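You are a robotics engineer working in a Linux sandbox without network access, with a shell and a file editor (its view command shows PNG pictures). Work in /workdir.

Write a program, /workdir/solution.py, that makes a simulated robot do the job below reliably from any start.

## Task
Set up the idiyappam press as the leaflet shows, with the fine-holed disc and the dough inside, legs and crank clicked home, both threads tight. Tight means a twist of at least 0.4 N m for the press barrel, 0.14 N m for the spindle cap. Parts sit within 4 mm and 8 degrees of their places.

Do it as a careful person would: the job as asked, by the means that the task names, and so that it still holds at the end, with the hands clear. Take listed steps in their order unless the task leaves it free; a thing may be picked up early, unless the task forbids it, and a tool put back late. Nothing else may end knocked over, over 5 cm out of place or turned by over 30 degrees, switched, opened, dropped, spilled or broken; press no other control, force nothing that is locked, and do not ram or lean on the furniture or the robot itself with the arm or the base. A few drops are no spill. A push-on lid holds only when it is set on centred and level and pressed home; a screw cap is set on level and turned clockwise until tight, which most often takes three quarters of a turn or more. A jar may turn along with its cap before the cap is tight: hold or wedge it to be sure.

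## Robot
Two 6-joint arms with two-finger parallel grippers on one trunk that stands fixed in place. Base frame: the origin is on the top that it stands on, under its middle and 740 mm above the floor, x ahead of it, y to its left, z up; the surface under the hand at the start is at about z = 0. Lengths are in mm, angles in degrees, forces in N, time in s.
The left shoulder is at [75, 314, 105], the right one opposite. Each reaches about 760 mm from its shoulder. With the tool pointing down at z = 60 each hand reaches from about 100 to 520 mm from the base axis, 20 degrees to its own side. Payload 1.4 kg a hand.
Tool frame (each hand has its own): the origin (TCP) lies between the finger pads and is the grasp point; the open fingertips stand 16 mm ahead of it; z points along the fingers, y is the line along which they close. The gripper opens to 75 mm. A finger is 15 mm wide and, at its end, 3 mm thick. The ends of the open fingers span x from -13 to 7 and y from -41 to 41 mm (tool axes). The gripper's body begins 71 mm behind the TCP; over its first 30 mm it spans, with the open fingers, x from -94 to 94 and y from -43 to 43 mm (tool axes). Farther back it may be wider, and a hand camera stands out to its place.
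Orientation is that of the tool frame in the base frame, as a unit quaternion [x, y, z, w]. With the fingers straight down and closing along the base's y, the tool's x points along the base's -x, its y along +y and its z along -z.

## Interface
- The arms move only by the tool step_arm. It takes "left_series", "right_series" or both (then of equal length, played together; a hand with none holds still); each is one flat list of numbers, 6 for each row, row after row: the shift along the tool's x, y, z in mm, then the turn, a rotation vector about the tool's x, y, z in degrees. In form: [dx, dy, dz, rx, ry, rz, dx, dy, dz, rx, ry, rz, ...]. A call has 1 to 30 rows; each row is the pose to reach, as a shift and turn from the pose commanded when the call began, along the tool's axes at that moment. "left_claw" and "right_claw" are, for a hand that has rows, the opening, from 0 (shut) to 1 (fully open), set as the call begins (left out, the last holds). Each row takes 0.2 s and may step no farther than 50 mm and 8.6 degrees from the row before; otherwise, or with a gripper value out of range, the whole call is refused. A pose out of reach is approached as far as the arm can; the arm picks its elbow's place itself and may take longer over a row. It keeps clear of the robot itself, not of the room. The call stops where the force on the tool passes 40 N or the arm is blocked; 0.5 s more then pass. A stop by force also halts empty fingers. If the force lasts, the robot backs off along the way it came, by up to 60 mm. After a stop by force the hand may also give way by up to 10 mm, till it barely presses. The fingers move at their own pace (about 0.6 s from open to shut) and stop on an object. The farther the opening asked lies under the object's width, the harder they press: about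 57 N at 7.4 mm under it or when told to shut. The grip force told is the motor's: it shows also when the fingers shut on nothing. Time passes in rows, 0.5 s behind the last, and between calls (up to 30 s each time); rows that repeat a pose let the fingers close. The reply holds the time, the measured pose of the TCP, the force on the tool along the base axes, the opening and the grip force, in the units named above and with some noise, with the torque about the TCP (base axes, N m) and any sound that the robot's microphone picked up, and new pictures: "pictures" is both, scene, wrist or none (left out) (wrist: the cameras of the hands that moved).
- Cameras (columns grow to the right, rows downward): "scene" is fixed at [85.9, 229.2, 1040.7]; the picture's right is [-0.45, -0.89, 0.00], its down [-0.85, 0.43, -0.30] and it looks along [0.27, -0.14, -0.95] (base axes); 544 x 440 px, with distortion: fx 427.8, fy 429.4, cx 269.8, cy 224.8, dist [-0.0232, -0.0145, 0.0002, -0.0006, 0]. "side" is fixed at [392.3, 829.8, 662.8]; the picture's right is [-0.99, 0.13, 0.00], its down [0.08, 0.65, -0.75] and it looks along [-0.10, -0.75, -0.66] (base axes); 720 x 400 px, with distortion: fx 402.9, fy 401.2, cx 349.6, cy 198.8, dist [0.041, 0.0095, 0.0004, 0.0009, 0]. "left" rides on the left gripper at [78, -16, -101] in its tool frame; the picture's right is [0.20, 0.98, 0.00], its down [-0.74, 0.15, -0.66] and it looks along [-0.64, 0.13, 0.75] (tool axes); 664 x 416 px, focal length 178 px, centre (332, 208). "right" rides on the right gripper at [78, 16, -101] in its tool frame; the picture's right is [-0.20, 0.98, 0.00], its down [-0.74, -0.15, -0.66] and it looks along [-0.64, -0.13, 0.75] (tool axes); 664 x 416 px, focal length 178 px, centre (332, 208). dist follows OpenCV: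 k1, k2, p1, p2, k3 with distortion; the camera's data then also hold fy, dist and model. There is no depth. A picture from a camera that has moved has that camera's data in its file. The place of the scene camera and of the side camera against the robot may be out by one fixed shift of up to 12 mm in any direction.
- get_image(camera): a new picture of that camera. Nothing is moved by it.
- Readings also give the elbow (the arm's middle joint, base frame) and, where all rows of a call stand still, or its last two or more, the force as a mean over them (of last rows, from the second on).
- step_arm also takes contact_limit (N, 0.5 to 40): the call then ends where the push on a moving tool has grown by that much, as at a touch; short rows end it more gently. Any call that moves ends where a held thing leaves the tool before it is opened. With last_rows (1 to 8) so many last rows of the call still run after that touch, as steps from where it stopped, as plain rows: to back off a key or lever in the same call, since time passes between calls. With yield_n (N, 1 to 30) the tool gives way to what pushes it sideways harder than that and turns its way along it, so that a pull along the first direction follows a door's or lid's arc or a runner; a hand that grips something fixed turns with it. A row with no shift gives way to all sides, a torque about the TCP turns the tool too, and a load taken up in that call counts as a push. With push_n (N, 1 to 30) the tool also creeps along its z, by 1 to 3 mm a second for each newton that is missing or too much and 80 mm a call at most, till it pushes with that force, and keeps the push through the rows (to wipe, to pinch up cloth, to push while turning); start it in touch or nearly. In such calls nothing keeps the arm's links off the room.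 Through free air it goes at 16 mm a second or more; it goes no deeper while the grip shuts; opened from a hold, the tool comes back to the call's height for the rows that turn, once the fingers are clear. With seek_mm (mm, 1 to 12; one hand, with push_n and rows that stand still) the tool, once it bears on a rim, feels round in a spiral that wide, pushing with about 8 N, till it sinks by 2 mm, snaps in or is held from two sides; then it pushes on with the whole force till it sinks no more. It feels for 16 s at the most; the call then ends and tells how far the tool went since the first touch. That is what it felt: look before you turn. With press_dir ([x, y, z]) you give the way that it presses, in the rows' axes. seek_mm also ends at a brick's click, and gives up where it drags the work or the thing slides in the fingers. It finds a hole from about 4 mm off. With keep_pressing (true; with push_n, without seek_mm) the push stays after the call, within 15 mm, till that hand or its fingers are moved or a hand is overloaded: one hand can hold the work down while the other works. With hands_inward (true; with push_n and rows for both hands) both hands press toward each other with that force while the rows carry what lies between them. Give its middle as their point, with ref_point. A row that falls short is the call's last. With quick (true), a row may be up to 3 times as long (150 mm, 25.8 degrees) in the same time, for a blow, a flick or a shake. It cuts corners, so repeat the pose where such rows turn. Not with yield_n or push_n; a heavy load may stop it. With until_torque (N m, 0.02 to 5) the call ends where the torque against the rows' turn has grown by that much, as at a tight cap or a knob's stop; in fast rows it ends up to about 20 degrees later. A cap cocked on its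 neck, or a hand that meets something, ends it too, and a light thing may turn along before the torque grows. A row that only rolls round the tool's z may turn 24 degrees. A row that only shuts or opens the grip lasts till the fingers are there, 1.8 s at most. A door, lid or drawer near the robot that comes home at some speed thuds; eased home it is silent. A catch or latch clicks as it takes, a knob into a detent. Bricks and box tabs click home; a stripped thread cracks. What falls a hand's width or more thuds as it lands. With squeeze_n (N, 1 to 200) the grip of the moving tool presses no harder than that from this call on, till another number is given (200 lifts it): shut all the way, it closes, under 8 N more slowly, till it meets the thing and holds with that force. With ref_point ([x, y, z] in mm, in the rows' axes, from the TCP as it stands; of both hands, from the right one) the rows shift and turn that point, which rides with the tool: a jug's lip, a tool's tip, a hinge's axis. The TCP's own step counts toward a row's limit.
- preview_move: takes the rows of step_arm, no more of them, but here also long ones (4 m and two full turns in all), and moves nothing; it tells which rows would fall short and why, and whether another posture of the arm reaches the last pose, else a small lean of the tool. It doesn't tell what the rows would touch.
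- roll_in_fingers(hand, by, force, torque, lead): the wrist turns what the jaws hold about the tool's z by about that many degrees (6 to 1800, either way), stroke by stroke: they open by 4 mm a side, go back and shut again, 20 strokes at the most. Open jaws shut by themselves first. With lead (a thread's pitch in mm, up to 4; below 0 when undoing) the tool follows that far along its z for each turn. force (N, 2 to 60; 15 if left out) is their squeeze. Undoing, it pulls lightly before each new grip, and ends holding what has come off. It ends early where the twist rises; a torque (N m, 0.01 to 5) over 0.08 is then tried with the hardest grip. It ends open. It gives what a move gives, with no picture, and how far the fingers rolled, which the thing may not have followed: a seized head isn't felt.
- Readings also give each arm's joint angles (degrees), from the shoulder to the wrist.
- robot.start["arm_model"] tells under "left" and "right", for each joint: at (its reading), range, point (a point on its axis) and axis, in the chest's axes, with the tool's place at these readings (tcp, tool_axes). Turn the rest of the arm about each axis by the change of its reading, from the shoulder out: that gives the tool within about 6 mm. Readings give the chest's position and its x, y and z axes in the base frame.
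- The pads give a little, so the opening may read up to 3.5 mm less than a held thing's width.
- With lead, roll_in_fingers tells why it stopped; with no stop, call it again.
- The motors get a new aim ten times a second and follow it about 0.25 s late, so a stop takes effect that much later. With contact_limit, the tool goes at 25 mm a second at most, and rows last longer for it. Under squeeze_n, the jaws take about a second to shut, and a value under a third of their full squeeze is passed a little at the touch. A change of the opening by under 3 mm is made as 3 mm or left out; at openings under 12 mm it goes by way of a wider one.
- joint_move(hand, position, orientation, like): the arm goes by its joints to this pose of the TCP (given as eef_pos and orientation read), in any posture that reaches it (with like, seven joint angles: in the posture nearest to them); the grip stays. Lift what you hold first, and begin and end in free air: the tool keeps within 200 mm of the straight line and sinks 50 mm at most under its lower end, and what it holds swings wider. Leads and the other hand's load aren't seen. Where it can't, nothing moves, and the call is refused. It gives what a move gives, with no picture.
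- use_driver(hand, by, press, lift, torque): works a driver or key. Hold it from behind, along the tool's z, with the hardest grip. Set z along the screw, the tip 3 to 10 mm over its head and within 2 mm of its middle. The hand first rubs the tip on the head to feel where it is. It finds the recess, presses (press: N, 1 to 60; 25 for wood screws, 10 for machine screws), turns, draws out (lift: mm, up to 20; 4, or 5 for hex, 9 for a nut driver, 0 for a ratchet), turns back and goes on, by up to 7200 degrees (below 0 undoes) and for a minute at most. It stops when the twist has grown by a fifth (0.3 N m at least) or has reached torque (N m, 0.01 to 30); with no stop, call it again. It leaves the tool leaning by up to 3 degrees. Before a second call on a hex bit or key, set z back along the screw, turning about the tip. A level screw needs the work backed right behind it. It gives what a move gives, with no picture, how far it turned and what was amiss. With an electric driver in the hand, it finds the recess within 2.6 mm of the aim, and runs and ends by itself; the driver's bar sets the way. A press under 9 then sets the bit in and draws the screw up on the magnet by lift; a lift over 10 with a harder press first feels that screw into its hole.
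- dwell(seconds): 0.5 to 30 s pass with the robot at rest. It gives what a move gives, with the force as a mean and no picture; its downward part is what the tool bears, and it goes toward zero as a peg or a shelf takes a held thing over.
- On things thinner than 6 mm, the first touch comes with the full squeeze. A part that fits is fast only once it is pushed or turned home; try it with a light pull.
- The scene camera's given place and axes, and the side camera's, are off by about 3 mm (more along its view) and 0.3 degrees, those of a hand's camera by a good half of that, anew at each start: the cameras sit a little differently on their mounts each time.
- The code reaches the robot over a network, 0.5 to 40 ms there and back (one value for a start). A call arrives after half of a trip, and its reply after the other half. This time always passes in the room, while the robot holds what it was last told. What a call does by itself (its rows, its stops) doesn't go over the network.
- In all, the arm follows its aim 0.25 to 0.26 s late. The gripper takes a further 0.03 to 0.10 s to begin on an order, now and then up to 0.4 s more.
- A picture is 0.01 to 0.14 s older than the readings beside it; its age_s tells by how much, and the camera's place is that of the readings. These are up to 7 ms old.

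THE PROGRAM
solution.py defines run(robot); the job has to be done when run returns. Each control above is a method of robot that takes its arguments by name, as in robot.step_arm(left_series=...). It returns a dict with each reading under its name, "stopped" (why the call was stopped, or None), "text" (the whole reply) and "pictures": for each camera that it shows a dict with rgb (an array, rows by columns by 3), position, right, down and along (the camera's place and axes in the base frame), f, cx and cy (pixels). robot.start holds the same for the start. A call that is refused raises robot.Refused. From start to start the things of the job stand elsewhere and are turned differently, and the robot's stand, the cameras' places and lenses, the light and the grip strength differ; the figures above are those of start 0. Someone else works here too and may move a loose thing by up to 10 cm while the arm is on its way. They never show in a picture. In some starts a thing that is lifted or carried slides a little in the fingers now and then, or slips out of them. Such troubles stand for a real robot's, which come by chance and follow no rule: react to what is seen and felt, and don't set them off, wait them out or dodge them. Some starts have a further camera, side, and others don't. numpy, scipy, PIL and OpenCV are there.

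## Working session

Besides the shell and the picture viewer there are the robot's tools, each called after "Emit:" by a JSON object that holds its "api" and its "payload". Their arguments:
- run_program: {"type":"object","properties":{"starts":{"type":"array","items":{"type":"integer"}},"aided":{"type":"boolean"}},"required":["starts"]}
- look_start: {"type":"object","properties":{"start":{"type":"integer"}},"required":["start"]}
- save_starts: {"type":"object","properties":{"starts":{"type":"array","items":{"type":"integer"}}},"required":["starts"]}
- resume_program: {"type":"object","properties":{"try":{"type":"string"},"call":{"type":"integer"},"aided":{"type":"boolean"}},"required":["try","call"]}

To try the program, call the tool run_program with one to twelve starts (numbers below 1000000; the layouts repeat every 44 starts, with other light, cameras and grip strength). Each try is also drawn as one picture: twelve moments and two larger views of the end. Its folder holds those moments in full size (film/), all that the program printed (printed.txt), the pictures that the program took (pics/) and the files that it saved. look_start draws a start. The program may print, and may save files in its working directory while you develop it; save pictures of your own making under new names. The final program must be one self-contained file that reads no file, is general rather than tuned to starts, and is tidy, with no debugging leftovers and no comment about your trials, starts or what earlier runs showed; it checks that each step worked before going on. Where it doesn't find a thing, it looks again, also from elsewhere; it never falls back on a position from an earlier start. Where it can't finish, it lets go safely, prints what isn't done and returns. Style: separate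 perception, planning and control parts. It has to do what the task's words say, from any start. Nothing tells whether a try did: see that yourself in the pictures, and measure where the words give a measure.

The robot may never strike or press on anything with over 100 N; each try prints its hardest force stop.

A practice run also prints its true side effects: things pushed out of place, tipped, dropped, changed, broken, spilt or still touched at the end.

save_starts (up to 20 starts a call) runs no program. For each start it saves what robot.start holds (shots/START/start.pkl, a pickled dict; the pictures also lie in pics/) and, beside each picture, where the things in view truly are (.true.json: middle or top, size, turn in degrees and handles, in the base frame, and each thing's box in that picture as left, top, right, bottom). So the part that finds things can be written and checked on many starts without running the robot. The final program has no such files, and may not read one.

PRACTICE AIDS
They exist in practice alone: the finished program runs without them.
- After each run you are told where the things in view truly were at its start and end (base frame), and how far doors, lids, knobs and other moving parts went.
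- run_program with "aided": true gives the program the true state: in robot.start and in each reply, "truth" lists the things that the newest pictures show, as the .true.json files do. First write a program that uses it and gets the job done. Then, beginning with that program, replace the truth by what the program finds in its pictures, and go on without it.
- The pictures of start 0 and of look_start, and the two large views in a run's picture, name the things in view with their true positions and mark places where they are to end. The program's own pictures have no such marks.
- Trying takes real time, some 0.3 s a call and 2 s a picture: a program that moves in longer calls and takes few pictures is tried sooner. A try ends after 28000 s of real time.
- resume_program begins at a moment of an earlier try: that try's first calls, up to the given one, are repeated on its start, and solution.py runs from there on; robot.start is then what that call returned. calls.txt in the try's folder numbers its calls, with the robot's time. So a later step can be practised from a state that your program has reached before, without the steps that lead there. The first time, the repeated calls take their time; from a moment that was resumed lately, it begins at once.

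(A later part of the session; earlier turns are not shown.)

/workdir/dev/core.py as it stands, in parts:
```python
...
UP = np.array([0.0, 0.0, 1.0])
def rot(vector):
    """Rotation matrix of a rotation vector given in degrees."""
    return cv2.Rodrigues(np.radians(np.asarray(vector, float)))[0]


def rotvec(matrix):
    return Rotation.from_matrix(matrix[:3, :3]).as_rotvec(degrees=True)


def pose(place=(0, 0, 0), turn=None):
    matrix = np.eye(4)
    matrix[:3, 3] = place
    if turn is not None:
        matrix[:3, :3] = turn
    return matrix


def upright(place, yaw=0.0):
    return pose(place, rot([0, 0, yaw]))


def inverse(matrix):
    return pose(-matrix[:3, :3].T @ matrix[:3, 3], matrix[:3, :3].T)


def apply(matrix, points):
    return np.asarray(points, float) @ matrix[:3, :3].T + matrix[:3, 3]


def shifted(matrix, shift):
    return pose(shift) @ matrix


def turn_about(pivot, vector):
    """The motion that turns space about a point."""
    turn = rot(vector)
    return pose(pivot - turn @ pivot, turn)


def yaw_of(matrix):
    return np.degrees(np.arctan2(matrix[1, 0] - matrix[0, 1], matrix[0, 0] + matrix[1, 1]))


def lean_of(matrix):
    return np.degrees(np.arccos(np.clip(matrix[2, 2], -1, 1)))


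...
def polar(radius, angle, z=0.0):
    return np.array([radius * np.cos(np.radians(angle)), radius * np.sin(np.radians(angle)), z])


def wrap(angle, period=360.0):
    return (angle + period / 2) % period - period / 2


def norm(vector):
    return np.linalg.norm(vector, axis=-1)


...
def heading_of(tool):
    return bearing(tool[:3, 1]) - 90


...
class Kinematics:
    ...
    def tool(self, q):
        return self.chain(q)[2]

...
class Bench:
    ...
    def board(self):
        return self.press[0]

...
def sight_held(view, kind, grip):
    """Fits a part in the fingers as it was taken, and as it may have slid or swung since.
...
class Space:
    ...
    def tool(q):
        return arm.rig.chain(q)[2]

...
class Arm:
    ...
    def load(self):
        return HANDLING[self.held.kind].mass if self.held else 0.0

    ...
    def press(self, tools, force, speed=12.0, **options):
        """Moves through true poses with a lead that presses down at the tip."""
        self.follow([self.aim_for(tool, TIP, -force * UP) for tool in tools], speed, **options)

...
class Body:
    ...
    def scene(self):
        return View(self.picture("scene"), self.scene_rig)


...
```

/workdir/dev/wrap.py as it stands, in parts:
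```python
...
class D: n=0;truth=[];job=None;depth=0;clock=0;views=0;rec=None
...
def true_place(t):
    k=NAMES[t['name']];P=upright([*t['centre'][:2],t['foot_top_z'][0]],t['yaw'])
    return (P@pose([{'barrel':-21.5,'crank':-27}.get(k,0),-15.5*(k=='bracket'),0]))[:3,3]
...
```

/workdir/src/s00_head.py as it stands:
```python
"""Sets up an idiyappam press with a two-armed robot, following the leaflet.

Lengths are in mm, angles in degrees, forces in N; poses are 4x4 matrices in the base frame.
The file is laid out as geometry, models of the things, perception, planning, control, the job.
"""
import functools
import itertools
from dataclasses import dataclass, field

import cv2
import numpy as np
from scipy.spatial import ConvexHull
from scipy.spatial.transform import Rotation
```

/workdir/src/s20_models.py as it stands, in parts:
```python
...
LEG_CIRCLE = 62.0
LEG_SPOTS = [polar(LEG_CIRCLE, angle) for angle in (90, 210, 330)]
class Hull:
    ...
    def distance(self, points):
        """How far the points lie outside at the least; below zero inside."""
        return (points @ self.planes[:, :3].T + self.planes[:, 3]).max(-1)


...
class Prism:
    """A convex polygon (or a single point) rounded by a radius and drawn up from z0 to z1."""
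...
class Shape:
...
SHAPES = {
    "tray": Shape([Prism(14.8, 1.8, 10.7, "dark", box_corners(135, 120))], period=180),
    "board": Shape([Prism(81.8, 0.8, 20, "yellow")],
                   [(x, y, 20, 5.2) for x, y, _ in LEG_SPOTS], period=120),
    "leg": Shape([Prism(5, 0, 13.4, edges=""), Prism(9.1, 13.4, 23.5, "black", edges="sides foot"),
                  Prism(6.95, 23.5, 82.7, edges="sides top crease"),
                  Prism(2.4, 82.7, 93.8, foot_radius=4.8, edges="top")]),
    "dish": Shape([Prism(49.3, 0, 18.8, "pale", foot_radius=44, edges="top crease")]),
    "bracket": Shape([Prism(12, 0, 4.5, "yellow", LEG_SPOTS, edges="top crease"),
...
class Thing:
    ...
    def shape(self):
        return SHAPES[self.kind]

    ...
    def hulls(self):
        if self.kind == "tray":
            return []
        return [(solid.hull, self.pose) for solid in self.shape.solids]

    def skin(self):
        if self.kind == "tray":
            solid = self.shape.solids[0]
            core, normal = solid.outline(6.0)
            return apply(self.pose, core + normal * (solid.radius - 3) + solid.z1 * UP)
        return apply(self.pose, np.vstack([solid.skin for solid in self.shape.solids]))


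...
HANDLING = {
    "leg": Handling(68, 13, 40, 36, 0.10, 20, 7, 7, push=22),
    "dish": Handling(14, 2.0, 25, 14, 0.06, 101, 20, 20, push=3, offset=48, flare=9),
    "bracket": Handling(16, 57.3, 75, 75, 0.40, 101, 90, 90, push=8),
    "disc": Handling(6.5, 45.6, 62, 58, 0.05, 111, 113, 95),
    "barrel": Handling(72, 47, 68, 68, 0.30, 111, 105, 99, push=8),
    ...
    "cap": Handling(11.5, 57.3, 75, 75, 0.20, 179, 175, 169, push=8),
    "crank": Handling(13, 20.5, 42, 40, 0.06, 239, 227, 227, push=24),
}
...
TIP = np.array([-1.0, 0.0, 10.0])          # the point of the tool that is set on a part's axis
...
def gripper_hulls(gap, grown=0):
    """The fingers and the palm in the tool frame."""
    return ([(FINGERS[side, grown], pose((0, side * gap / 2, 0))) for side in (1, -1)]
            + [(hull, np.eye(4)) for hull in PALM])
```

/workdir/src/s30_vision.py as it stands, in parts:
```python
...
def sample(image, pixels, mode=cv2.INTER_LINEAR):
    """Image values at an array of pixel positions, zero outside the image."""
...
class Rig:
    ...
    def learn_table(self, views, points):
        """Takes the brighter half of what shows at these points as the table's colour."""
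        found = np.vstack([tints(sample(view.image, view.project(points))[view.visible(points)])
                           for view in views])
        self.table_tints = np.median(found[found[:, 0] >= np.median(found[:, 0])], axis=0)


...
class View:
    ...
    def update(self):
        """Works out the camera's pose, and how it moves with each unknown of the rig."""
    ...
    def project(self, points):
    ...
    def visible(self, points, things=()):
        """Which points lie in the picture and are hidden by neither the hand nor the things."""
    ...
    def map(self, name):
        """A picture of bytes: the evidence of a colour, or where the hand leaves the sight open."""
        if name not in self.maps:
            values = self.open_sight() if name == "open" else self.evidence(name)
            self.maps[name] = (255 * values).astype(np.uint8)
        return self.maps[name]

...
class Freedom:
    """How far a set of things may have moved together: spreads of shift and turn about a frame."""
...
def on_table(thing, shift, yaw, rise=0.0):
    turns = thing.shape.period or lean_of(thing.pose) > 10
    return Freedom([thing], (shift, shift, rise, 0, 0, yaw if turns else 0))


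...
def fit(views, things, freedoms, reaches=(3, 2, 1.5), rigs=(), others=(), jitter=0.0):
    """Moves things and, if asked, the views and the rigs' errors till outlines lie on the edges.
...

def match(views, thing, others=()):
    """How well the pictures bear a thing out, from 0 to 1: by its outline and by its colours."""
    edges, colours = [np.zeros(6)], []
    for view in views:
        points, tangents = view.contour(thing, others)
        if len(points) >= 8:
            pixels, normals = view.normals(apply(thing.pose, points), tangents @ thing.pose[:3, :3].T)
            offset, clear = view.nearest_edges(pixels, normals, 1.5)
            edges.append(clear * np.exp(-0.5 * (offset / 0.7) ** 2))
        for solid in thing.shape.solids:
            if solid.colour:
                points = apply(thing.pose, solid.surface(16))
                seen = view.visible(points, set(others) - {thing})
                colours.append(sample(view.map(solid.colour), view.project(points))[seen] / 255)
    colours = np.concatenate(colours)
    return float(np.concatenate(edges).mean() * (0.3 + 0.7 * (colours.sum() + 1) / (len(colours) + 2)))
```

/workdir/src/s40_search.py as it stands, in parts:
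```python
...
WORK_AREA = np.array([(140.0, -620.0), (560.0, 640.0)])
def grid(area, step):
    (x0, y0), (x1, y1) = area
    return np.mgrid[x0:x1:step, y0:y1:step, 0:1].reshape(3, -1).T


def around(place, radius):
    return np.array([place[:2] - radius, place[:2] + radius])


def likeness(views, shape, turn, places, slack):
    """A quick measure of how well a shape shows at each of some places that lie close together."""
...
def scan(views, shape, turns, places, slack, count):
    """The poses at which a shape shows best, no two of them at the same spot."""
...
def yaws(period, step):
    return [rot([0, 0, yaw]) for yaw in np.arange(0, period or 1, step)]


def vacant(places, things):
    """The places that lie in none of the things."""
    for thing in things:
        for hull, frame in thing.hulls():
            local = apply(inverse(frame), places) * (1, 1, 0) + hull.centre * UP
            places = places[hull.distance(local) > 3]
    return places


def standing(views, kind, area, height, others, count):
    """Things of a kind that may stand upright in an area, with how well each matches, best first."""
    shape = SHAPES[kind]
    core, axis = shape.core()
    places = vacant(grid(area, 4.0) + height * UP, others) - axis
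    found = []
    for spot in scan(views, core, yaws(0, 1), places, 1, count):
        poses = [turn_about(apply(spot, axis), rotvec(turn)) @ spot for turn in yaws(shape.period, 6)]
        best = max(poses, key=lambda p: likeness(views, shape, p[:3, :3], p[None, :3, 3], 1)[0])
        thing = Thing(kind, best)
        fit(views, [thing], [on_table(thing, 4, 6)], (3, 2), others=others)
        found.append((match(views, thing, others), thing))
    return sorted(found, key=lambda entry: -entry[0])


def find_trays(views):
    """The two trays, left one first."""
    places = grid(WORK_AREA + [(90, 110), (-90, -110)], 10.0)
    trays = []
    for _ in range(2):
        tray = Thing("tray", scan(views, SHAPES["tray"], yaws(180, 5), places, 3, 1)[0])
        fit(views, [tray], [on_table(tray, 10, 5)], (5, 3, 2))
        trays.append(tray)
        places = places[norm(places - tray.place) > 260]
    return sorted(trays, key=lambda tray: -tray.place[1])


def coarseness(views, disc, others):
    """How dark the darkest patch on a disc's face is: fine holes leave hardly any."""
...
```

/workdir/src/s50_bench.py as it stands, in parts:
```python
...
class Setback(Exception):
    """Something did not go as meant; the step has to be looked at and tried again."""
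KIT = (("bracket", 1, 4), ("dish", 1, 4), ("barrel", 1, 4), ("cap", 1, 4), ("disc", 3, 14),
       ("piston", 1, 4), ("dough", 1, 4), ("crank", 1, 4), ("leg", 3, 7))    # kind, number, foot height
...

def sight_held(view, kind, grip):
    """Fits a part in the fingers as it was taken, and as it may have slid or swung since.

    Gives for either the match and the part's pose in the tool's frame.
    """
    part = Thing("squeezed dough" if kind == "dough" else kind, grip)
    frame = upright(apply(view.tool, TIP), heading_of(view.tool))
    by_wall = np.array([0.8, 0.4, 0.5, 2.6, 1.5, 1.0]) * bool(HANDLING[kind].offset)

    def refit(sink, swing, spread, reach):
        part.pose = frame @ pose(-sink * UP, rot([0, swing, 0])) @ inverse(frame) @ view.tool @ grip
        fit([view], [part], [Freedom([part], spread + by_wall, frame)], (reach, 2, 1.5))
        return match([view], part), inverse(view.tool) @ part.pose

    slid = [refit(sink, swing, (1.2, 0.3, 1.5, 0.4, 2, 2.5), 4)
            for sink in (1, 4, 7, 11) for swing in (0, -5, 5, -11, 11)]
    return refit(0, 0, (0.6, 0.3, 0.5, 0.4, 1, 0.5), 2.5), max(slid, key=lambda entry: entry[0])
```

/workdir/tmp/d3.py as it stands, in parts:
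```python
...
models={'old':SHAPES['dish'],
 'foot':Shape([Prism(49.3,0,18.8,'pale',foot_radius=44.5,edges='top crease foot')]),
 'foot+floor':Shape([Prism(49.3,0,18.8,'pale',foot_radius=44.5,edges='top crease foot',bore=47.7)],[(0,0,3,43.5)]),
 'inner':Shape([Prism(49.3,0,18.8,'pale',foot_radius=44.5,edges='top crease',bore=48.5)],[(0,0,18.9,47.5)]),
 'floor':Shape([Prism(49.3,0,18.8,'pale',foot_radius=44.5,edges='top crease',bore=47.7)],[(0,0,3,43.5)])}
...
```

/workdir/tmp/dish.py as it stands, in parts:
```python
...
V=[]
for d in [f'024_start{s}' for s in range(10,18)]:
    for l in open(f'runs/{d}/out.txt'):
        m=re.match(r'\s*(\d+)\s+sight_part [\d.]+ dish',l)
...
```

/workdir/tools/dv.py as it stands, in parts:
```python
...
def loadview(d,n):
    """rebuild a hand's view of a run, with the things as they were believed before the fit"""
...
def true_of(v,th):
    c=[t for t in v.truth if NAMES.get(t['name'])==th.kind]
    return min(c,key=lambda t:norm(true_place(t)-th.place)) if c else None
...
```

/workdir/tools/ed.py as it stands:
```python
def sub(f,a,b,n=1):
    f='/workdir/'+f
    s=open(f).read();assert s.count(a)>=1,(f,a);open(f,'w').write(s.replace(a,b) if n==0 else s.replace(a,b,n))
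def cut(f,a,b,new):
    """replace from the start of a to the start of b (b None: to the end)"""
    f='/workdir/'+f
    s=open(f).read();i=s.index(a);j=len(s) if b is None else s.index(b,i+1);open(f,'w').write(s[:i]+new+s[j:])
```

```bash
cd /workdir && export OMP_NUM_THREADS=1 && cat > tmp/d4.py <<'E'
import sys;sys.path.insert(0,'tmp')
from d3 import *
def err(v,g):
    t=true_of(v,v.held);b=true_of(v,v.bench.board);off=v.bench.board.place-true_place(b)
    P=v.tool@g;return np.r_[rot([0,0,heading_of(v.tool)]).T@(t['centre']+off-apply(P,9.4*UP)),lean_of(P)-t['tilt']]
for name,m in {'inner':models['inner'],'inner+foot':Shape([Prism(49.3,0,18.8,'pale',foot_radius=45,edges='top crease foot',bore=48.5)],[(0,0,18.9,47.5)])}.items():
  for centre in (0,1):
    SHAPES['dish']=m;E=[];Q=[]
    for v in V:
        v.own_hulls=gripper_hulls(v.gap+2);grip=v.grip.copy()
        if centre:
            side=np.sign(apply(inverse(grip),TIP)[1]);w=apply(grip,(0,side*47.2,14));grip[1,3]-=w[1]
        st,sl=sight_held(v,'dish',grip);q,g=sl if sl[0]>st[0]+.07 else st
        E.append(err(v,g));Q.append((st[0],sl[0]))
    E=np.array(E);print(name,centre,'q',np.mean(Q,0).round(2),np.min(Q,0).round(2),'mean',E.mean(0),'sd',E.std(0),'max',abs(E).max(0))
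    if name=='inner' and centre:
        for v,e,q in zip(V,E,Q):
            if abs(e).max()>2.3: print(v.d,v.n,e,np.array(q))
E
python tmp/d4.py
```

```text
inner 0 q [0.5  0.63] [0.38 0.49] mean [ 0.04  0.41  0.51 -0.1 ] sd [1.   1.23 0.84 0.72] max [2.84 2.77 2.46 2.08]
inner 1 q [0.35 0.44] [0.1  0.13] mean [ 1.16 -6.8   1.68  1.84] sd [ 1.62 10.22  2.39  3.82] max [ 4.99 24.3   7.68 11.81]
023_start0 137 [  3.35 -13.31   3.91  10.1 ] [0.13 0.31]
023_start0 140 [  3.76 -12.58   4.08  11.6 ] [0.14 0.3 ]
023_start1 137 [  2.25 -20.85   2.45  -0.47] [0.14 0.16]
023_start1 140 [  1.56 -21.32   3.48   0.42] [0.13 0.16]
023_start4 138 [  2.77 -24.3    3.97   0.72] [0.11 0.13]
023_start4 141 [  3.13 -23.71   4.46  -0.41] [0.1  0.13]
023_start5 149 [1.81 8.39 7.68 5.4 ] [0.26 0.35]
023_start5 152 [0.85 7.78 5.9  8.74] [0.25 0.36]
023_start6 137 [  2.31 -23.22   5.2    0.67] [0.15 0.16]
023_start6 140 [  2.36 -23.38   5.88   0.04] [0.16 0.16]
023_start7 137 [ -0.42 -23.21   2.37  -2.5 ] [0.1  0.14]
023_start7 140 [ -0.43 -23.26   2.5    1.04] [0.12 0.13]
023_start8 137 [  4.34 -14.1    1.37  10.27] [0.22 0.31]
023_start8 140 [  4.99 -14.09   2.27  11.81] [0.22 0.33]
023_start8 179 [ 1.48 -3.99 -2.08  0.9 ] [0.43 0.43]
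023_start8 182 [ 1.44 -4.15 -2.26  1.83] [0.43 0.43]
024_start10 140 [ 2.44  0.26 -2.66  1.41] [0.41 0.54]
024_start16 141 [-1.18 -2.4   1.14  0.32] [0.53 0.69]
inner+foot 0 q [0.49 0.6 ] [0.36 0.47] mean [ 0.15  0.32  0.38 -0.  ] sd [1.   1.18 0.89 0.63] max [3.31 2.7  2.1  1.91]
inner+foot 1 q [0.34 0.41] [0.1  0.12] mean [ 1.07 -6.84  1.55  1.48] sd [ 1.41 10.23  2.42  3.41] max [ 4.57 24.39  7.68 11.37]
```

```bash
cd /workdir && grep -l "left the tool" runs/*/out.txt; for f in $(grep -l "left the tool" runs/*/out.txt); do echo "-- $f"; grep -B2 -A4 "SETBACK.*left the tool" $f | cut -c1-200; done 2>/dev/null | head -60; cat tmp/kit.py
```

```text
runs/021_start1/out.txt
runs/023_start0/out.txt
runs/024_start16/out.txt
runs/024_start17/out.txt
-- runs/021_start1/out.txt
  85  fingers 0 -> 12.9
  86  > ['stopped in row 5 (left hand): the held thing left the tool; the commanded pose is now the measured one']
  86  !!! SETBACK stopped in row 5 (left hand): the held thing left the tool; the commanded pose is now the measured one
  86  Traceback (most recent call last):
  File "solution.py", line 1715, in run
    try: D.job.work(first);say('END clock',D.clock,'cpu',time.process_time())
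         ~~~~~~~~~~^^^^^^^
-- runs/023_start0/out.txt
 190  fingers 0 -> 45.2
 192  > ['stopped in row 15 (left hand): the held thing left the tool; the commanded pose is now the measured one']
 192  !!! SETBACK stopped in row 15 (left hand): the held thing left the tool; the commanded pose is now the measured one
 193  fingers 30 -> 29.9
 196  travel left [102.4 562.9 236. ] 80 25 gap 29.9
 197  CHANGED dish [363.4  72.1  20. ] -> [363.0, 74.0, 30.0] -148.0 0 [20.0, 39.0]
 197  CHANGED disc [ 256.6 -169.5   13.9] -> [282.0, 60.0, 22.0] -106.0 0 [20.0, 24.0]
-- runs/024_start16/out.txt
 419  fingers 0 -> 12.1
 420  > ['stopped in row 6 (right hand): the held thing left the tool; the commanded pose is now the measured one']
 420  !!! SETBACK stopped in row 6 (right hand): the held thing left the tool; the commanded pose is now the measured one
 421  fingers 30 -> 30.0
 424  travel right [ 122.3 -539.4  228.8] -82 21 gap 30.0
 426  travel right [ 345.6 -365.1   68.3] -13 16 gap 30.0
 427  sight_part 0.78 piston@[ 342.3 -364.     4.2] err[1.3 7.  0.2] yaw0.0 tilt 0.0/0 trim [-1.4  1.5 -0.9 -0.9 -0.9 -1. ]
-- runs/024_start17/out.txt
  83  fingers 0 -> 13.0
  84  > ['stopped in row 5 (left hand): the held thing left the tool; the commanded pose is now the measured one']
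  84  !!! SETBACK stopped in row 5 (left hand): the held thing left the tool; the commanded pose is now the measured one
  85  fingers 30 -> 30.0
  88  travel left [103.6 546.8 226. ] 78 21 gap 30.0
  89  UNSEEN disc
  90  travel left [424.7 487.1 119.9] 27 7 gap 40.0
import sys;sys.path.insert(0,'tools')
from dv import *
for s in sys.argv[1:]:
    V,rigs,T,things=pickle.load(open(f'tmp/f{s}.pkl','rb'));H=[v for v in V if v.joints is not None];[v.maps.clear() for v in V]
    others=[t for t in things if t.kind!='leg']
    r=standing(H,'leg',WORK_AREA,7,others,6);print(s,[(round(q,2),round(min(norm(t.place-l.place) for l in things if l.kind=='leg'),1)) for q,t in r])
```

```bash
cd /workdir && grep -E "^ *(8[3-9]|9[0-3]) " runs/024_start17/calls.txt | cut -c1-260; python - <<'E'
import pickle,sys
sys.path.insert(0,'tools')
import numpy as np
for d,n in (('024_start17',84),('024_start16',420),('021_start1',86)):
    f=open(f'runs/{d}/rec.pkl','rb');R=[]
    while True:
        try:R.append(pickle.load(f))
        except EOFError:break
    for r in R:
        if r[0] in(n-1,n):
            h='left' if 'left_series' in r[2] else 'right'
            print(d,r[0],len(r[2][h+'_series'])//6,r[3][h+'_eef_pos'],r[3][h+'_finger_gap'],r[3].get('heard'),r[3]['clock'])
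E
grep -h "SLID?" runs/02[34]*/printed.txt | head -40
```

```text
83 161.4 s step_arm
84 163.4 s step_arm
85 165.2 s step_arm
86 166.6 s step_arm
87 167.3 s joint_move
88 170.3 s step_arm
89 170.3 s get_image
90 173.4 s step_arm
91 173.5 s get_image
92 175.1 s step_arm
93 176.0 s step_arm
024_start17 83 5 [432.3, 485.9, 86.1] 13.0 None 161.4
024_start17 84 5 [431.9, 486.1, 135.4] 0.0 None 163.4
024_start16 419 5 [339.9, -372.4, 33.6] 12.1 None 671.5
024_start16 420 6 [340.5, -373.4, 74.2] 0.0 None 673.2
021_start1 85 5 [443.7, 503.4, 87.7] 12.9 None 164.6
021_start1 86 5 [442.1, 503.3, 137.3] 0.0 None 166.3
SLID? 468 cap [ 2.5 -0.8 -2.1] 2
SLID? 137 dish [ 1.7  1.9 -2.5] 2
SLID? 140 dish [ 2.2  2.1 -0.9] 2
SLID? 137 dish [-0.3  0.8 -5.9] 4
SLID? 140 dish [-0.7  1.  -3.3] 2
SLID? 137 dish [ 2.4  0.3 -2.3] 1
SLID? 140 dish [ 3.1  0.8 -3.7] 2
SLID? 449 dough [-1.6 -1.5 -2.9] 3
SLID? 452 dough [-2.5 -1.5 -2.4] 2
SLID? 162 dish [ 2.  -2.1 -2.7] 1
SLID? 165 dish [ 2.  -2.3 -2.9] 2
SLID? 140 dish [ 3.9  1.7 -5.2] 2
SLID? 143 dish [ 4.8  1.9 -4.8] 2
SLID? 139 dish [ 0.  -0.5 -5.5] 5
SLID? 215 barrel [-4.6 -0.1 -1.2] 1
SLID? 218 barrel [-3.7 -0.2 -0.4] 1
SLID? 176 bracket [ 0.1  0.8 -3.2] 1
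SLID? 619 crank [ 3.7  0.3 -1.5] 3
SLID? 622 crank [ 3.8  0.8 -0.1] 2
SLID? 145 dish [ 3.6  1.8 -6.7] 6
SLID? 406 dough [-3.2 -0.6 -1. ] 3
SLID? 157 dish [  0.7   2.9 -11.4] 10
```

```bash
cd /workdir && python - <<'E'
import re,glob,collections,numpy as np
np.set_printoptions(precision=2,suppress=True,linewidth=200)
S=collections.defaultdict(list)
for f in sorted(glob.glob('runs/02[34]*/out.txt')):
    for l in open(f):
        m=re.search(r'sight_fitted ([\d.]+) (\w+)@.*tilt ([\d.]+).*off \[(.*)\]',l)
        if m: o=np.array(m[4].split(),float);S['fit '+m[2]].append((float(m[1]),np.hypot(*o[:2]),o[2],float(m[3])))
        m=re.search(r'sight_part ([\d.]+) (\w+)@',l)
        if m: S['part '+m[2]].append((float(m[1]),))
        m=re.search(r'sight_press ([\d.]+) .*\| (\w+)@',l)
        if m: S['press '+m[2]].append((float(m[1]),))
for k,v in sorted(S.items()):
    v=np.array(v);print(k,len(v),'q',np.sort(v[:,0])[:4],np.median(v[:,0]).round(2),*(('off',np.sort(v[:,1])[-3:],'dz',np.percentile(v[:,2],[0,50,100]),'tilt',v[:,3].max()) if v.shape[1]>1 else ()))
E
grep -h "cpu" runs/024_start10/out.txt | head -3;  tail -1 runs/024_start10/out.txt
```

```text
fit barrel 15 q [0.6  0.61 0.61 0.62] 0.63 off [0.61 0.78 1.5 ] dz [0.1 0.7 1.2] tilt 0.8
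fit bracket 15 q [0.5  0.51 0.51 0.52] 0.56 off [0.92 1.3  1.55] dz [-0.6  0.1  0.5] tilt 0.6
fit cap 14 q [0.13 0.58 0.6  0.62] 0.64 off [0.67 1.   1.12] dz [-0.3  0.2  0.9] tilt 1.4
fit crank 13 q [0.52 0.57 0.6  0.6 ] 0.63 off [0.94 1.7  1.84] dz [0.6 1.  1.8] tilt 2.2
fit disc 15 q [0.46 0.5  0.51 0.54] 0.58 off [1.39 1.55 1.55] dz [-1.8 -0.5  0.5] tilt 2.6
fit dish 17 q [0.61 0.69 0.78 0.78] 0.82 off [2.79 2.8  3.35] dz [-1.5  0.5  2. ] tilt 3.1
fit dough 14 q [0.22 0.29 0.29 0.31] 0.34 off [1.04 1.36 1.39] dz [-1.4  -0.75  0.6 ] tilt 1.6
fit leg 48 q [0.28 0.3  0.34 0.35] 0.44 off [1.28 2.75 2.92] dz [-2.1  -0.55  0.7 ] tilt 2.0
fit piston 14 q [0.44 0.48 0.52 0.56] 0.58 off [1.48 1.55 1.65] dz [-1.4  -0.25  0.9 ] tilt 2.3
part barrel 46 q [0.3  0.36 0.54 0.54] 0.62
part bracket 32 q [0.55 0.56 0.56 0.58] 0.63
part cap 42 q [0.55 0.57 0.57 0.58] 0.62
part crank 30 q [0.06 0.1  0.38 0.41] 0.56
part disc 34 q [0.47 0.61 0.65 0.68] 0.8
part dish 36 q [0.51 0.58 0.59 0.6 ] 0.78
part dough 30 q [0.64 0.64 0.66 0.69] 0.78
part leg 98 q [0.44 0.44 0.46 0.47] 0.58
part piston 30 q [0.71 0.73 0.75 0.75] 0.78
press barrel 72 q [0.45 0.47 0.47 0.48] 0.6
press board 50 q [0.55 0.58 0.59 0.59] 0.64
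press bracket 45 q [0.43 0.43 0.48 0.5 ] 0.59
press cap 69 q [0.53 0.54 0.55 0.55] 0.63
press disc 45 q [0.47 0.51 0.52 0.54] 0.62
press dish 57 q [0.43 0.44 0.46 0.46] 0.56
press dough 42 q [0.46 0.46 0.48 0.48] 0.6
press leg 149 q [0.36 0.38 0.38 0.44] 0.61
press piston 42 q [0.24 0.49 0.54 0.54] 0.6
  48  cpu 49.17
  48  === STEP 0 set in the leg clock 86.9 cpu 49.17
  73  === STEP 1 set in the leg clock 149.9 cpu 51.21
 645  END clock 1022.1 cpu 86.42
```

```bash
cd /workdir && cat > tmp/moved.py <<'E'
import pickle,sys,glob,re,numpy as np
for d in sorted(sum([glob.glob(f'runs/{a}') for a in sys.argv[1:]],[])):
    f=open(d+'/rec.pkl','rb');R=[]
    while True:
        try:R.append(pickle.load(f))
        except EOFError:break
    steps=[(int(l.split()[0]),l.split('STEP')[1].split('clock')[0].strip()) for l in open(d+'/out.txt') if '=== STEP' in l]
    last={};out=[]
    for n,name,kw,r in R:
        for t in r.get('truth') or []:
            if t['name']=='press leg' or t['name']=='dark tray' or 'centre' not in t: continue
            k=t['name'];c=np.array(t['centre'])
            if k in last and np.linalg.norm(c-last[k][1])>8 and abs(c[2]-last[k][1][2])<12 and c[2]<60:
                out.append(f"{k} {last[k][0]}->{n} {last[k][1]}->{c} step {[s for s in steps if s[0]<n][-1:]}")
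            last[k]=n,c
    print(d,out)
E
python tmp/moved.py '02[1234]_start*'
```

```text
runs/021_start0 ["noodle dish 159->160 [360.  74.  57.]->[360.  74.  48.] step [(134, '3 set in the dish')]"]
runs/021_start1 []
runs/021_start2 []
runs/021_start3 []
runs/022_start0 []
runs/022_start1 []
runs/022_start2 ["noodle dish 152->153 [331. 170.  49.]->[330. 170.  40.] step [(126, '3 set in the dish')]"]
runs/022_start3 []
runs/022_start4 []
runs/022_start5 []
runs/023_start0 []
runs/023_start1 []
runs/023_start4 []
runs/023_start5 ["noodle dish 162->163 [ 327. -125.   67.]->[ 328. -125.   59.] step [(138, '3 set in the dish')]", "noodle dish 164->165 [ 329. -125.   53.]->[ 328. -123.   45.] step [(138, '3 set in the dish')]"]
runs/023_start6 []
runs/023_start7 ["noodle dish 149->150 [357. 170.  64.]->[357. 172.  56.] step [(126, '3 set in the dish')]"]
runs/023_start8 ["noodle dish 194->195 [363.  67.  49.]->[363.  68.  41.] step [(126, '3 set in the dish')]", "fine-holed disc 232->233 [ 274. -188.   16.]->[ 283. -184.   16.] step [(224, '5 set in the disc')]"]
runs/023_start9 ["noodle dish 174->175 [ 311. -116.   66.]->[ 310. -117.   58.] step [(133, '3 set in the dish')]"]
runs/024_start10 ["noodle dish 153->154 [ 326. -144.   60.]->[ 325. -143.   52.] step [(126, '3 set in the dish')]", "noodle dish 154->155 [ 325. -143.   52.]->[ 325. -142.   42.] step [(126, '3 set in the dish')]"]
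runs/024_start11 []
runs/024_start12 []
runs/024_start13 []
runs/024_start14 []
runs/024_start15 ["press crank 620->621 [ 321. -188.   23.]->[ 372. -189.   23.] step [(620, '12 set in the crank')]"]
runs/024_start16 ["press crank 425->426 [ 338. -479.   23.]->[ 385. -453.   23.] step [(411, '9 set in the piston')]"]
runs/024_start17 []
```

```bash
cd /workdir && cp -r src tmp/src_024 && python - <<'E'
import sys;sys.path.insert(0,'tools')
from ed import *
sub('src/s00_head.py','import functools\n','import collections\nimport functools\n')
sub('src/s20_models.py','''    "dish": Shape([Prism(49.3, 0, 18.8, "pale", foot_radius=44, edges="top crease")]),''','''    "dish": Shape([Prism(49.3, 0, 18.8, "pale", foot_radius=44.5, edges="top crease", bore=48.5)],
                  [(0, 0, 18.9, 47.5)]),''')
sub('src/s20_models.py','227, 227, push=24)','227, 227, push=27)')
sub('src/s30_vision.py','''def match(views, thing, others=()):''','''def best_fit(views, things, trial, options, enough=np.inf):
    """Runs a trial fit for each option, all from the same state; keeps the best, and gives its match."""
    def state():
        return [thing.pose for thing in things], [view.jitter.copy() for view in views]

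    def restore(poses, jitters):
        for thing, old in zip(things, poses):
            thing.pose = old
        for view, jitter in zip(views, jitters):
            view.jitter[:] = jitter
            view.update()

    start = state()
    best = -1.0, start
    for option in options:
        restore(*start)
        best = max(best, (trial(option), state()), key=lambda entry: entry[0])
        if best[0] > enough:
            break
    restore(*best[1])
    return best[0]


def match(views, thing, others=()):''')
cut('src/s40_search.py','def vacant(','def find_trays(','''def vacant(places, things):
    """The places on which none of the things stands."""
    for (hull, frame), rise in itertools.product([item for thing in things for item in thing.hulls()], (6, 12)):
        places = places[hull.distance(apply(inverse(frame), places + rise * UP)) > 3]
    return places


def standing(views, kind, places, others, count):
    """Things of a kind that may stand upright at some places, with how well each matches."""
    shape = SHAPES[kind]
    core, axis = shape.core()
    places = vacant(places, others) - axis
    found = []
    for spot in scan(views, core, yaws(0, 1), places, 1, count) if len(places) else []:
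        poses = [turn_about(apply(spot, axis), rotvec(turn)) @ spot for turn in yaws(shape.period, 6)]
        best = max(poses, key=lambda p: likeness(views, shape, p[:3, :3], p[None, :3, 3], 1)[0])
        thing = Thing(kind, best)
        fit(views, [thing], [on_table(thing, 4, 6)], (3, 2), others=others)
        found.append((match(views, thing, others), thing))
    return found


def best_first(found):
    return sorted(found, key=lambda entry: -entry[0])


''')
cut('src/s50_bench.py','KIT = (','def sight_held(','''KIT = {"bracket": (1, 4), "dish": (1, 4), "barrel": (1, 4), "cap": (1, 4), "disc": (3, 14),
       "piston": (1, 4), "dough": (1, 4), "crank": (1, 4), "leg": (3, 7)}    # number, foot height on a tray
HOSTS = {"leg": "board", "dish": "board", "bracket": "board", "disc": "bracket", "barrel": "bracket",
         "dough": "barrel", "piston": "barrel", "cap": "barrel", "crank": "cap"}    # in the leaflet's order
TRAY_FLOOR, BOARD_TOP = 4.0, 20.0
FOUND = 0.4                # match over several views from which a thing counts as found
SEEN = 0.3                 # match in one view from which a thing counts as still there
GLIMPSED = 0.2             # the same for a thing that is half hidden
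FINE_HOLES = 0.26          # coarseness below which a disc is the fine-holed one


class Bench:
    """The trays, the press as far as it is built (the board first), and the loose parts."""

    def __init__(self, scene):
        scene.rig.learn_table([scene], grid(WORK_AREA, 20.0))
        quality, board = best_first(standing([scene], "board", grid(WORK_AREA, 4.0), [], 3))[0]
        if quality < FOUND:
            raise Setback("the board is not in sight")
        board.pose = upright(board.place, wrap(yaw_of(board.pose) + 90, 120) - 90)
        self.trays, self.press, self.loose, self.spares = find_trays([scene]), [board], [], []
        self.doubted = set()
        fit([scene], self.things, [on_table(thing, 5, 2) for thing in self.things], (3, 2), [scene.rig])

    @property
    def board(self):
        return self.press[0]

    @property
    def things(self):
        return self.trays + self.press + self.loose + self.spares

    def fitted(self, kind):
        return [thing for thing in self.press if thing.kind == kind]

    def without(self, *things):
        return [thing for thing in self.things if thing not in things]

    def extent(self, border):
        points = np.vstack([thing.skin()[:, :2] for thing in (*self.trays, self.board)])
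        return np.array([points.min(0) - border, points.max(0) + border])

    def goal(self, kind):
        """The pose that the next part of a kind is to have; of the legs, the farthest goes first."""
        place = self.fitted(HOSTS[kind])[0].place
        if kind == "leg":
            holes = apply(self.board.pose, LEG_SPOTS)
            place = max((hole for hole in holes
                         if all(norm(leg.place - hole) > LEG_CIRCLE for leg in self.fitted(kind))),
                        key=lambda hole: hole[0])
        return upright((*place[:2], HANDLING[kind].home), yaw_of(self.board.pose) + 13 * (kind == "barrel"))

    # ---- the whole table, from many views ----

    def calibrate(self, rig, views, scene):
        """Finds a first estimate of an arm's errors from the outlines of the trays and the board."""
        table = grid(WORK_AREA, 20.0)
        rig.learn_table(views, table[sample(scene.map("pale"), scene.project(table)) > 128])
        marks = self.trays + [self.board]
        guesses = np.random.default_rng(0).normal(size=(6, 18)) * rig.spread * 0.7
        for rig.errors in [np.zeros(18), *guesses]:
            for view in views:
                view.jitter[:] = 0
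                view.update()
            fit(views, marks, [], (30, 20, 12), [rig], jitter=0.3)
            fit(views, marks, [], (8, 5, 3), [rig], jitter=1.0)
            if np.mean([match(views, mark) for mark in marks]) > FOUND:
                return
        raise Setback("a hand's pictures do not agree with the scene camera's")

    def adjust(self, views, reaches, rigs=()):
        """Fits all things, and the errors of some rigs, to all views at once."""
        freedoms = [on_table(thing, 4, 2) for thing in self.without(*self.press)]
        fit(views, self.things, freedoms + [Freedom(self.press, (4, 4, 0, 0, 0, 2))], reaches, rigs,
            jitter=1.0 if rigs else 2.0)

    def missing(self, kind):
        return KIT[kind][0] - sum(thing.kind == kind for thing in self.things)

    def floors(self):
        """Places where a stray part may stand: on the table, on the trays, on the board."""
        places = grid(self.extent(100), 4.0)
        for thing, height in zip((*self.trays, self.board), (TRAY_FLOOR, TRAY_FLOOR, BOARD_TOP)):
            hull = thing.shape.solids[0].hull
            places[hull.distance(apply(inverse(thing.pose), places) * (1, 1, 0) + hull.centre * UP) < 0, 2] = height
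        return [places[places[:, 2] == height] for height in (0, TRAY_FLOOR, BOARD_TOP)]

    def find_kit(self, views, strays=False):
        """Searches for the missing parts at the heights at which they are laid out, or anywhere."""
        for kind, (_, height) in KIT.items():
            if self.missing(kind):
                areas = [grid(self.extent(20), 4.0) + height * UP] + (self.floors() if strays else [])
                found = [entry for places in areas
                         for entry in standing(views, kind, places, self.things, self.missing(kind) + 2)]
                for quality, thing in best_first(found):
                    if quality > FOUND and self.missing(kind) and len(vacant(thing.place[None], self.things)) and all(
                            norm((other.place - thing.place)[:2]) > 15 for other in self.loose if other.kind == kind):
                        coarse = kind == "disc" and coarseness(views, thing, self.things) > FINE_HOLES
                        (self.spares if coarse else self.loose).append(thing)

    def take_stock(self, views):
        """Checks everything against new views, and searches for what is no longer where it was."""
        fit(views, self.things, [], (6, 4), jitter=2.0)
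        self.adjust(views, (3, 2))
        if match(views, self.board, self.things) < SEEN:
            for _, board in best_first(standing(views, "board", grid(around(self.board.place, 130), 4.0), [], 1)):
                self.find_press(views, board.place, range(-180, 180, 10))
        self.loose, self.spares = ([thing for thing in things if match(views, thing, self.things) > FOUND]
                                   for things in (self.loose, self.spares))
        self.find_kit(views, strays=True)
        self.adjust(views, (2, 1.5))

    # ---- close up, from one view ----

    def sight(self, view, subjects, spread, held=()):
        """Refits some things and, by what stands around, the view; tells how well they match."""
        landmarks = [thing for thing in self.without(*subjects, *held)
                     if thing.kind == "tray" or norm((thing.place - view.eye)[:2]) < 300]

        def trial(reaches):
            fit([view], subjects + landmarks, [Freedom(subjects, spread)], reaches, others=held, jitter=3.0)
            return max(match([view], thing, [*self.things, *held]) for thing in subjects)

        return best_fit([view], subjects, trial, ((4, 2.5, 1.5), (8, 5, 3, 1.5)), enough=0.45)

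    def sight_part(self, view, part):
        if self.sight(view, [part], (2, 2, 0.3, 0, 0, 3 * bool(part.shape.period))) < SEEN:
            raise Setback(f"the {part.kind} is not where it was")

    def sight_press(self, view, held=()):
        if self.sight(view, self.press, (1.5, 1.5, 0, 0, 0, 2), held) < SEEN:
            raise Setback("the press is not where it was")

    def sight_neighbours(self, view, part):
        """Checks that nothing in plain sight near a part has been moved."""
        for thing in set(self.loose + self.spares) - self.doubted - {part}:
            if (norm(thing.place - part.place) < 200 and view.visible(thing.skin(), self.without(thing)).all()
                    and match([view], thing, self.things) < GLIMPSED):
                self.doubted.add(thing)
                raise Setback(f"the {thing.kind} has been moved")

    def find_press(self, views, centre, turns):
        """Fits the press anew about a centre, from several guesses of how far it has turned."""
        def trial(turn):
            motion = upright((*centre[:2], 0), turn) @ pose(-self.board.place * (1, 1, 0))
            for thing in self.press:
                thing.pose = motion @ thing.pose
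            fit(views, self.press, [Freedom(self.press, (3, 3, 0, 0, 0, 4))], (6, 4, 2.5))
            return sum(match(views, thing, self.things) for thing in self.press)

        best_fit(views, self.press, trial, turns)

    def sight_fitted(self, view, part, turns=(0,)):
        """Refits a part that sits in the press, and tells how well it matches."""
        flat = part.kind == "dish"
        spread = (2, 2, 0, 0, 0, 0) if flat else (2, 2, 2, 2, 2, 4 * bool(part.shape.period))
        shifts = [np.zeros(3)] + flat * [polar(4, angle) for angle in range(0, 360, 60)]

        def trial(start):
            part.pose = part.pose @ upright(*start)
            fit([view], [part], [Freedom([part], spread)], (4, 2.5, 1.5), others=self.press)
            return match([view], part, self.press)

        return best_fit([view], [part], trial, itertools.product(shifts, turns))


''')
E
python tools/build.py && cat > tmp/n1.py <<'E'
import sys,re;sys.path.insert(0,'tools')
from dv import *
import collections
S=collections.defaultdict(list);N=collections.defaultdict(list);D=[]
order=list(HOSTS)
for d in [f'024_start{s}' for s in range(10,18)]+[f'023_start{s}' for s in (4,5,6,7,8,9)]:
    prev=''
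    for l in open(f'runs/{d}/out.txt'):
        m=re.match(r'\s*(\d+)\s+sight_part [\d.]+ (\w+)@\[(.*?)\]',l)
        if m and 'travel' in prev:
            v=loadview(d,int(m[1]));B=v.bench;B.doubted=set();X=np.array(m[3].split(),float);p=min(B.loose,key=lambda t:norm(t.place-X))
            q=B.sight(v,[p],(2,2,.3,0,0,3*bool(p.shape.period)));S['target'].append(q)
            for t in set(B.loose)-{p}:
                if norm(t.place-p.place)<200 and v.visible(t.skin(),B.without(t)).all():
                    q=match([v],t,B.things);S[t.kind].append(q)
                    if q<.25: print(d,m[1],p.kind,t.kind,round(q,2),round(norm(t.place-p.place)))
        m=re.match(r'\s*(\d+)\s+sight_fitted [\d.]+ (\w+)@\[(.*?)\]',l)
        if m and m[2]!='leg':
            v=loadview(d,int(m[1]));B=v.bench;X=np.array(m[3].split(),float);p=min(B.loose,key=lambda t:norm(t.place-X));B.sight(v,B.press,(1.5,1.5,0,0,0,2),[p])
            p.pose=upright(B.goal(p.kind)[:3,3]+UP*6*(p.kind in('barrel','cap')),yaw_of(p.pose));g=p.place;q=B.sight_fitted(v,p)
            if p.kind=='dish': D.append(np.r_[q,(p.place-g)[:2],(true_place(true_of(v,p))-true_place(true_of(v,B.board)))[:2]])
            B.loose.remove(p);B.press.append(p)
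            if p.kind!='crank':
                k=order[order.index(p.kind)+1];t=Thing(k,shifted(B.goal(k),UP*6*(k in('barrel','cap'))));N[k].append(B.sight_fitted(v,t,range(0,int(t.shape.period) or 1,15)))
        prev=l
for k,v in S.items(): print(k,len(v),np.sort(v)[:5],np.median(v))
for k,v in N.items(): print('absent',k,np.sort(v)[-5:])
print(np.array(D))
E
export OMP_NUM_THREADS=1; time python tmp/n1.py
```

```text
024_start15 208 barrel crank 0.18 181
024_start16 427 piston crank 0.05 81
024_start16 449 cap crank 0.05 92
target 153 [0.06 0.11 0.38 0.44 0.47] 0.6398379631393405
leg 39 [0.4  0.44 0.45 0.46 0.46] 0.5557947413289525
disc 36 [0.63 0.71 0.73 0.76 0.77] 0.8096397318605039
cap 14 [0.57 0.57 0.57 0.57 0.59] 0.6066330847539604
crank 40 [0.05 0.05 0.18 0.48 0.5 ] 0.582856576544097
piston 21 [0.26 0.69 0.72 0.72 0.72] 0.7607581253280722
dough 12 [0.67 0.68 0.69 0.7  0.71] 0.7166240431588045
bracket 1 [0.7] 0.697194695583869
barrel 1 [0.55] 0.5461365429634344
absent bracket [0.1  0.1  0.1  0.11 0.12]
absent disc [0.27 0.3  0.31 0.33 0.35]
absent barrel [0.2  0.21 0.21 0.22 0.23]
absent dough [0.07 0.07 0.09 0.1  0.11]
absent piston [0.11 0.11 0.12 0.12 0.13]
absent cap [0.22 0.24 0.25 0.25 0.27]
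absent crank [0.32 0.33 0.34 0.36 0.4 ]
[[ 0.79  3.86 -2.13  4.   -2.  ]
 [ 0.72  0.55 -0.35  0.   -1.  ]
 [ 0.79 -0.36  0.43 -1.    1.  ]
 [ 0.71 -0.36 -0.4  -1.   -1.  ]
 [ 0.58  0.83  1.05  0.    1.  ]
 [ 0.79  0.11  2.74 -1.    3.  ]
 [ 0.82  0.8   0.71  1.    1.  ]
 [ 0.73 -1.88  3.47 -2.    4.  ]
 [ 0.67  0.61  2.05  1.    1.  ]
 [ 0.79 -0.27  0.19  0.    1.  ]
 [ 0.8   1.64  0.18  2.    0.  ]
 [ 0.67 -0.15  0.28 -1.    1.  ]
 [ 0.77  3.13  1.49  3.    1.  ]
 [ 0.76 -0.37  1.2  -1.    1.  ]
 [ 0.73 -0.57 -2.21 -1.   -3.  ]]
real	0m58.412s
user	0m57.188s
sys	0m0.915s
```

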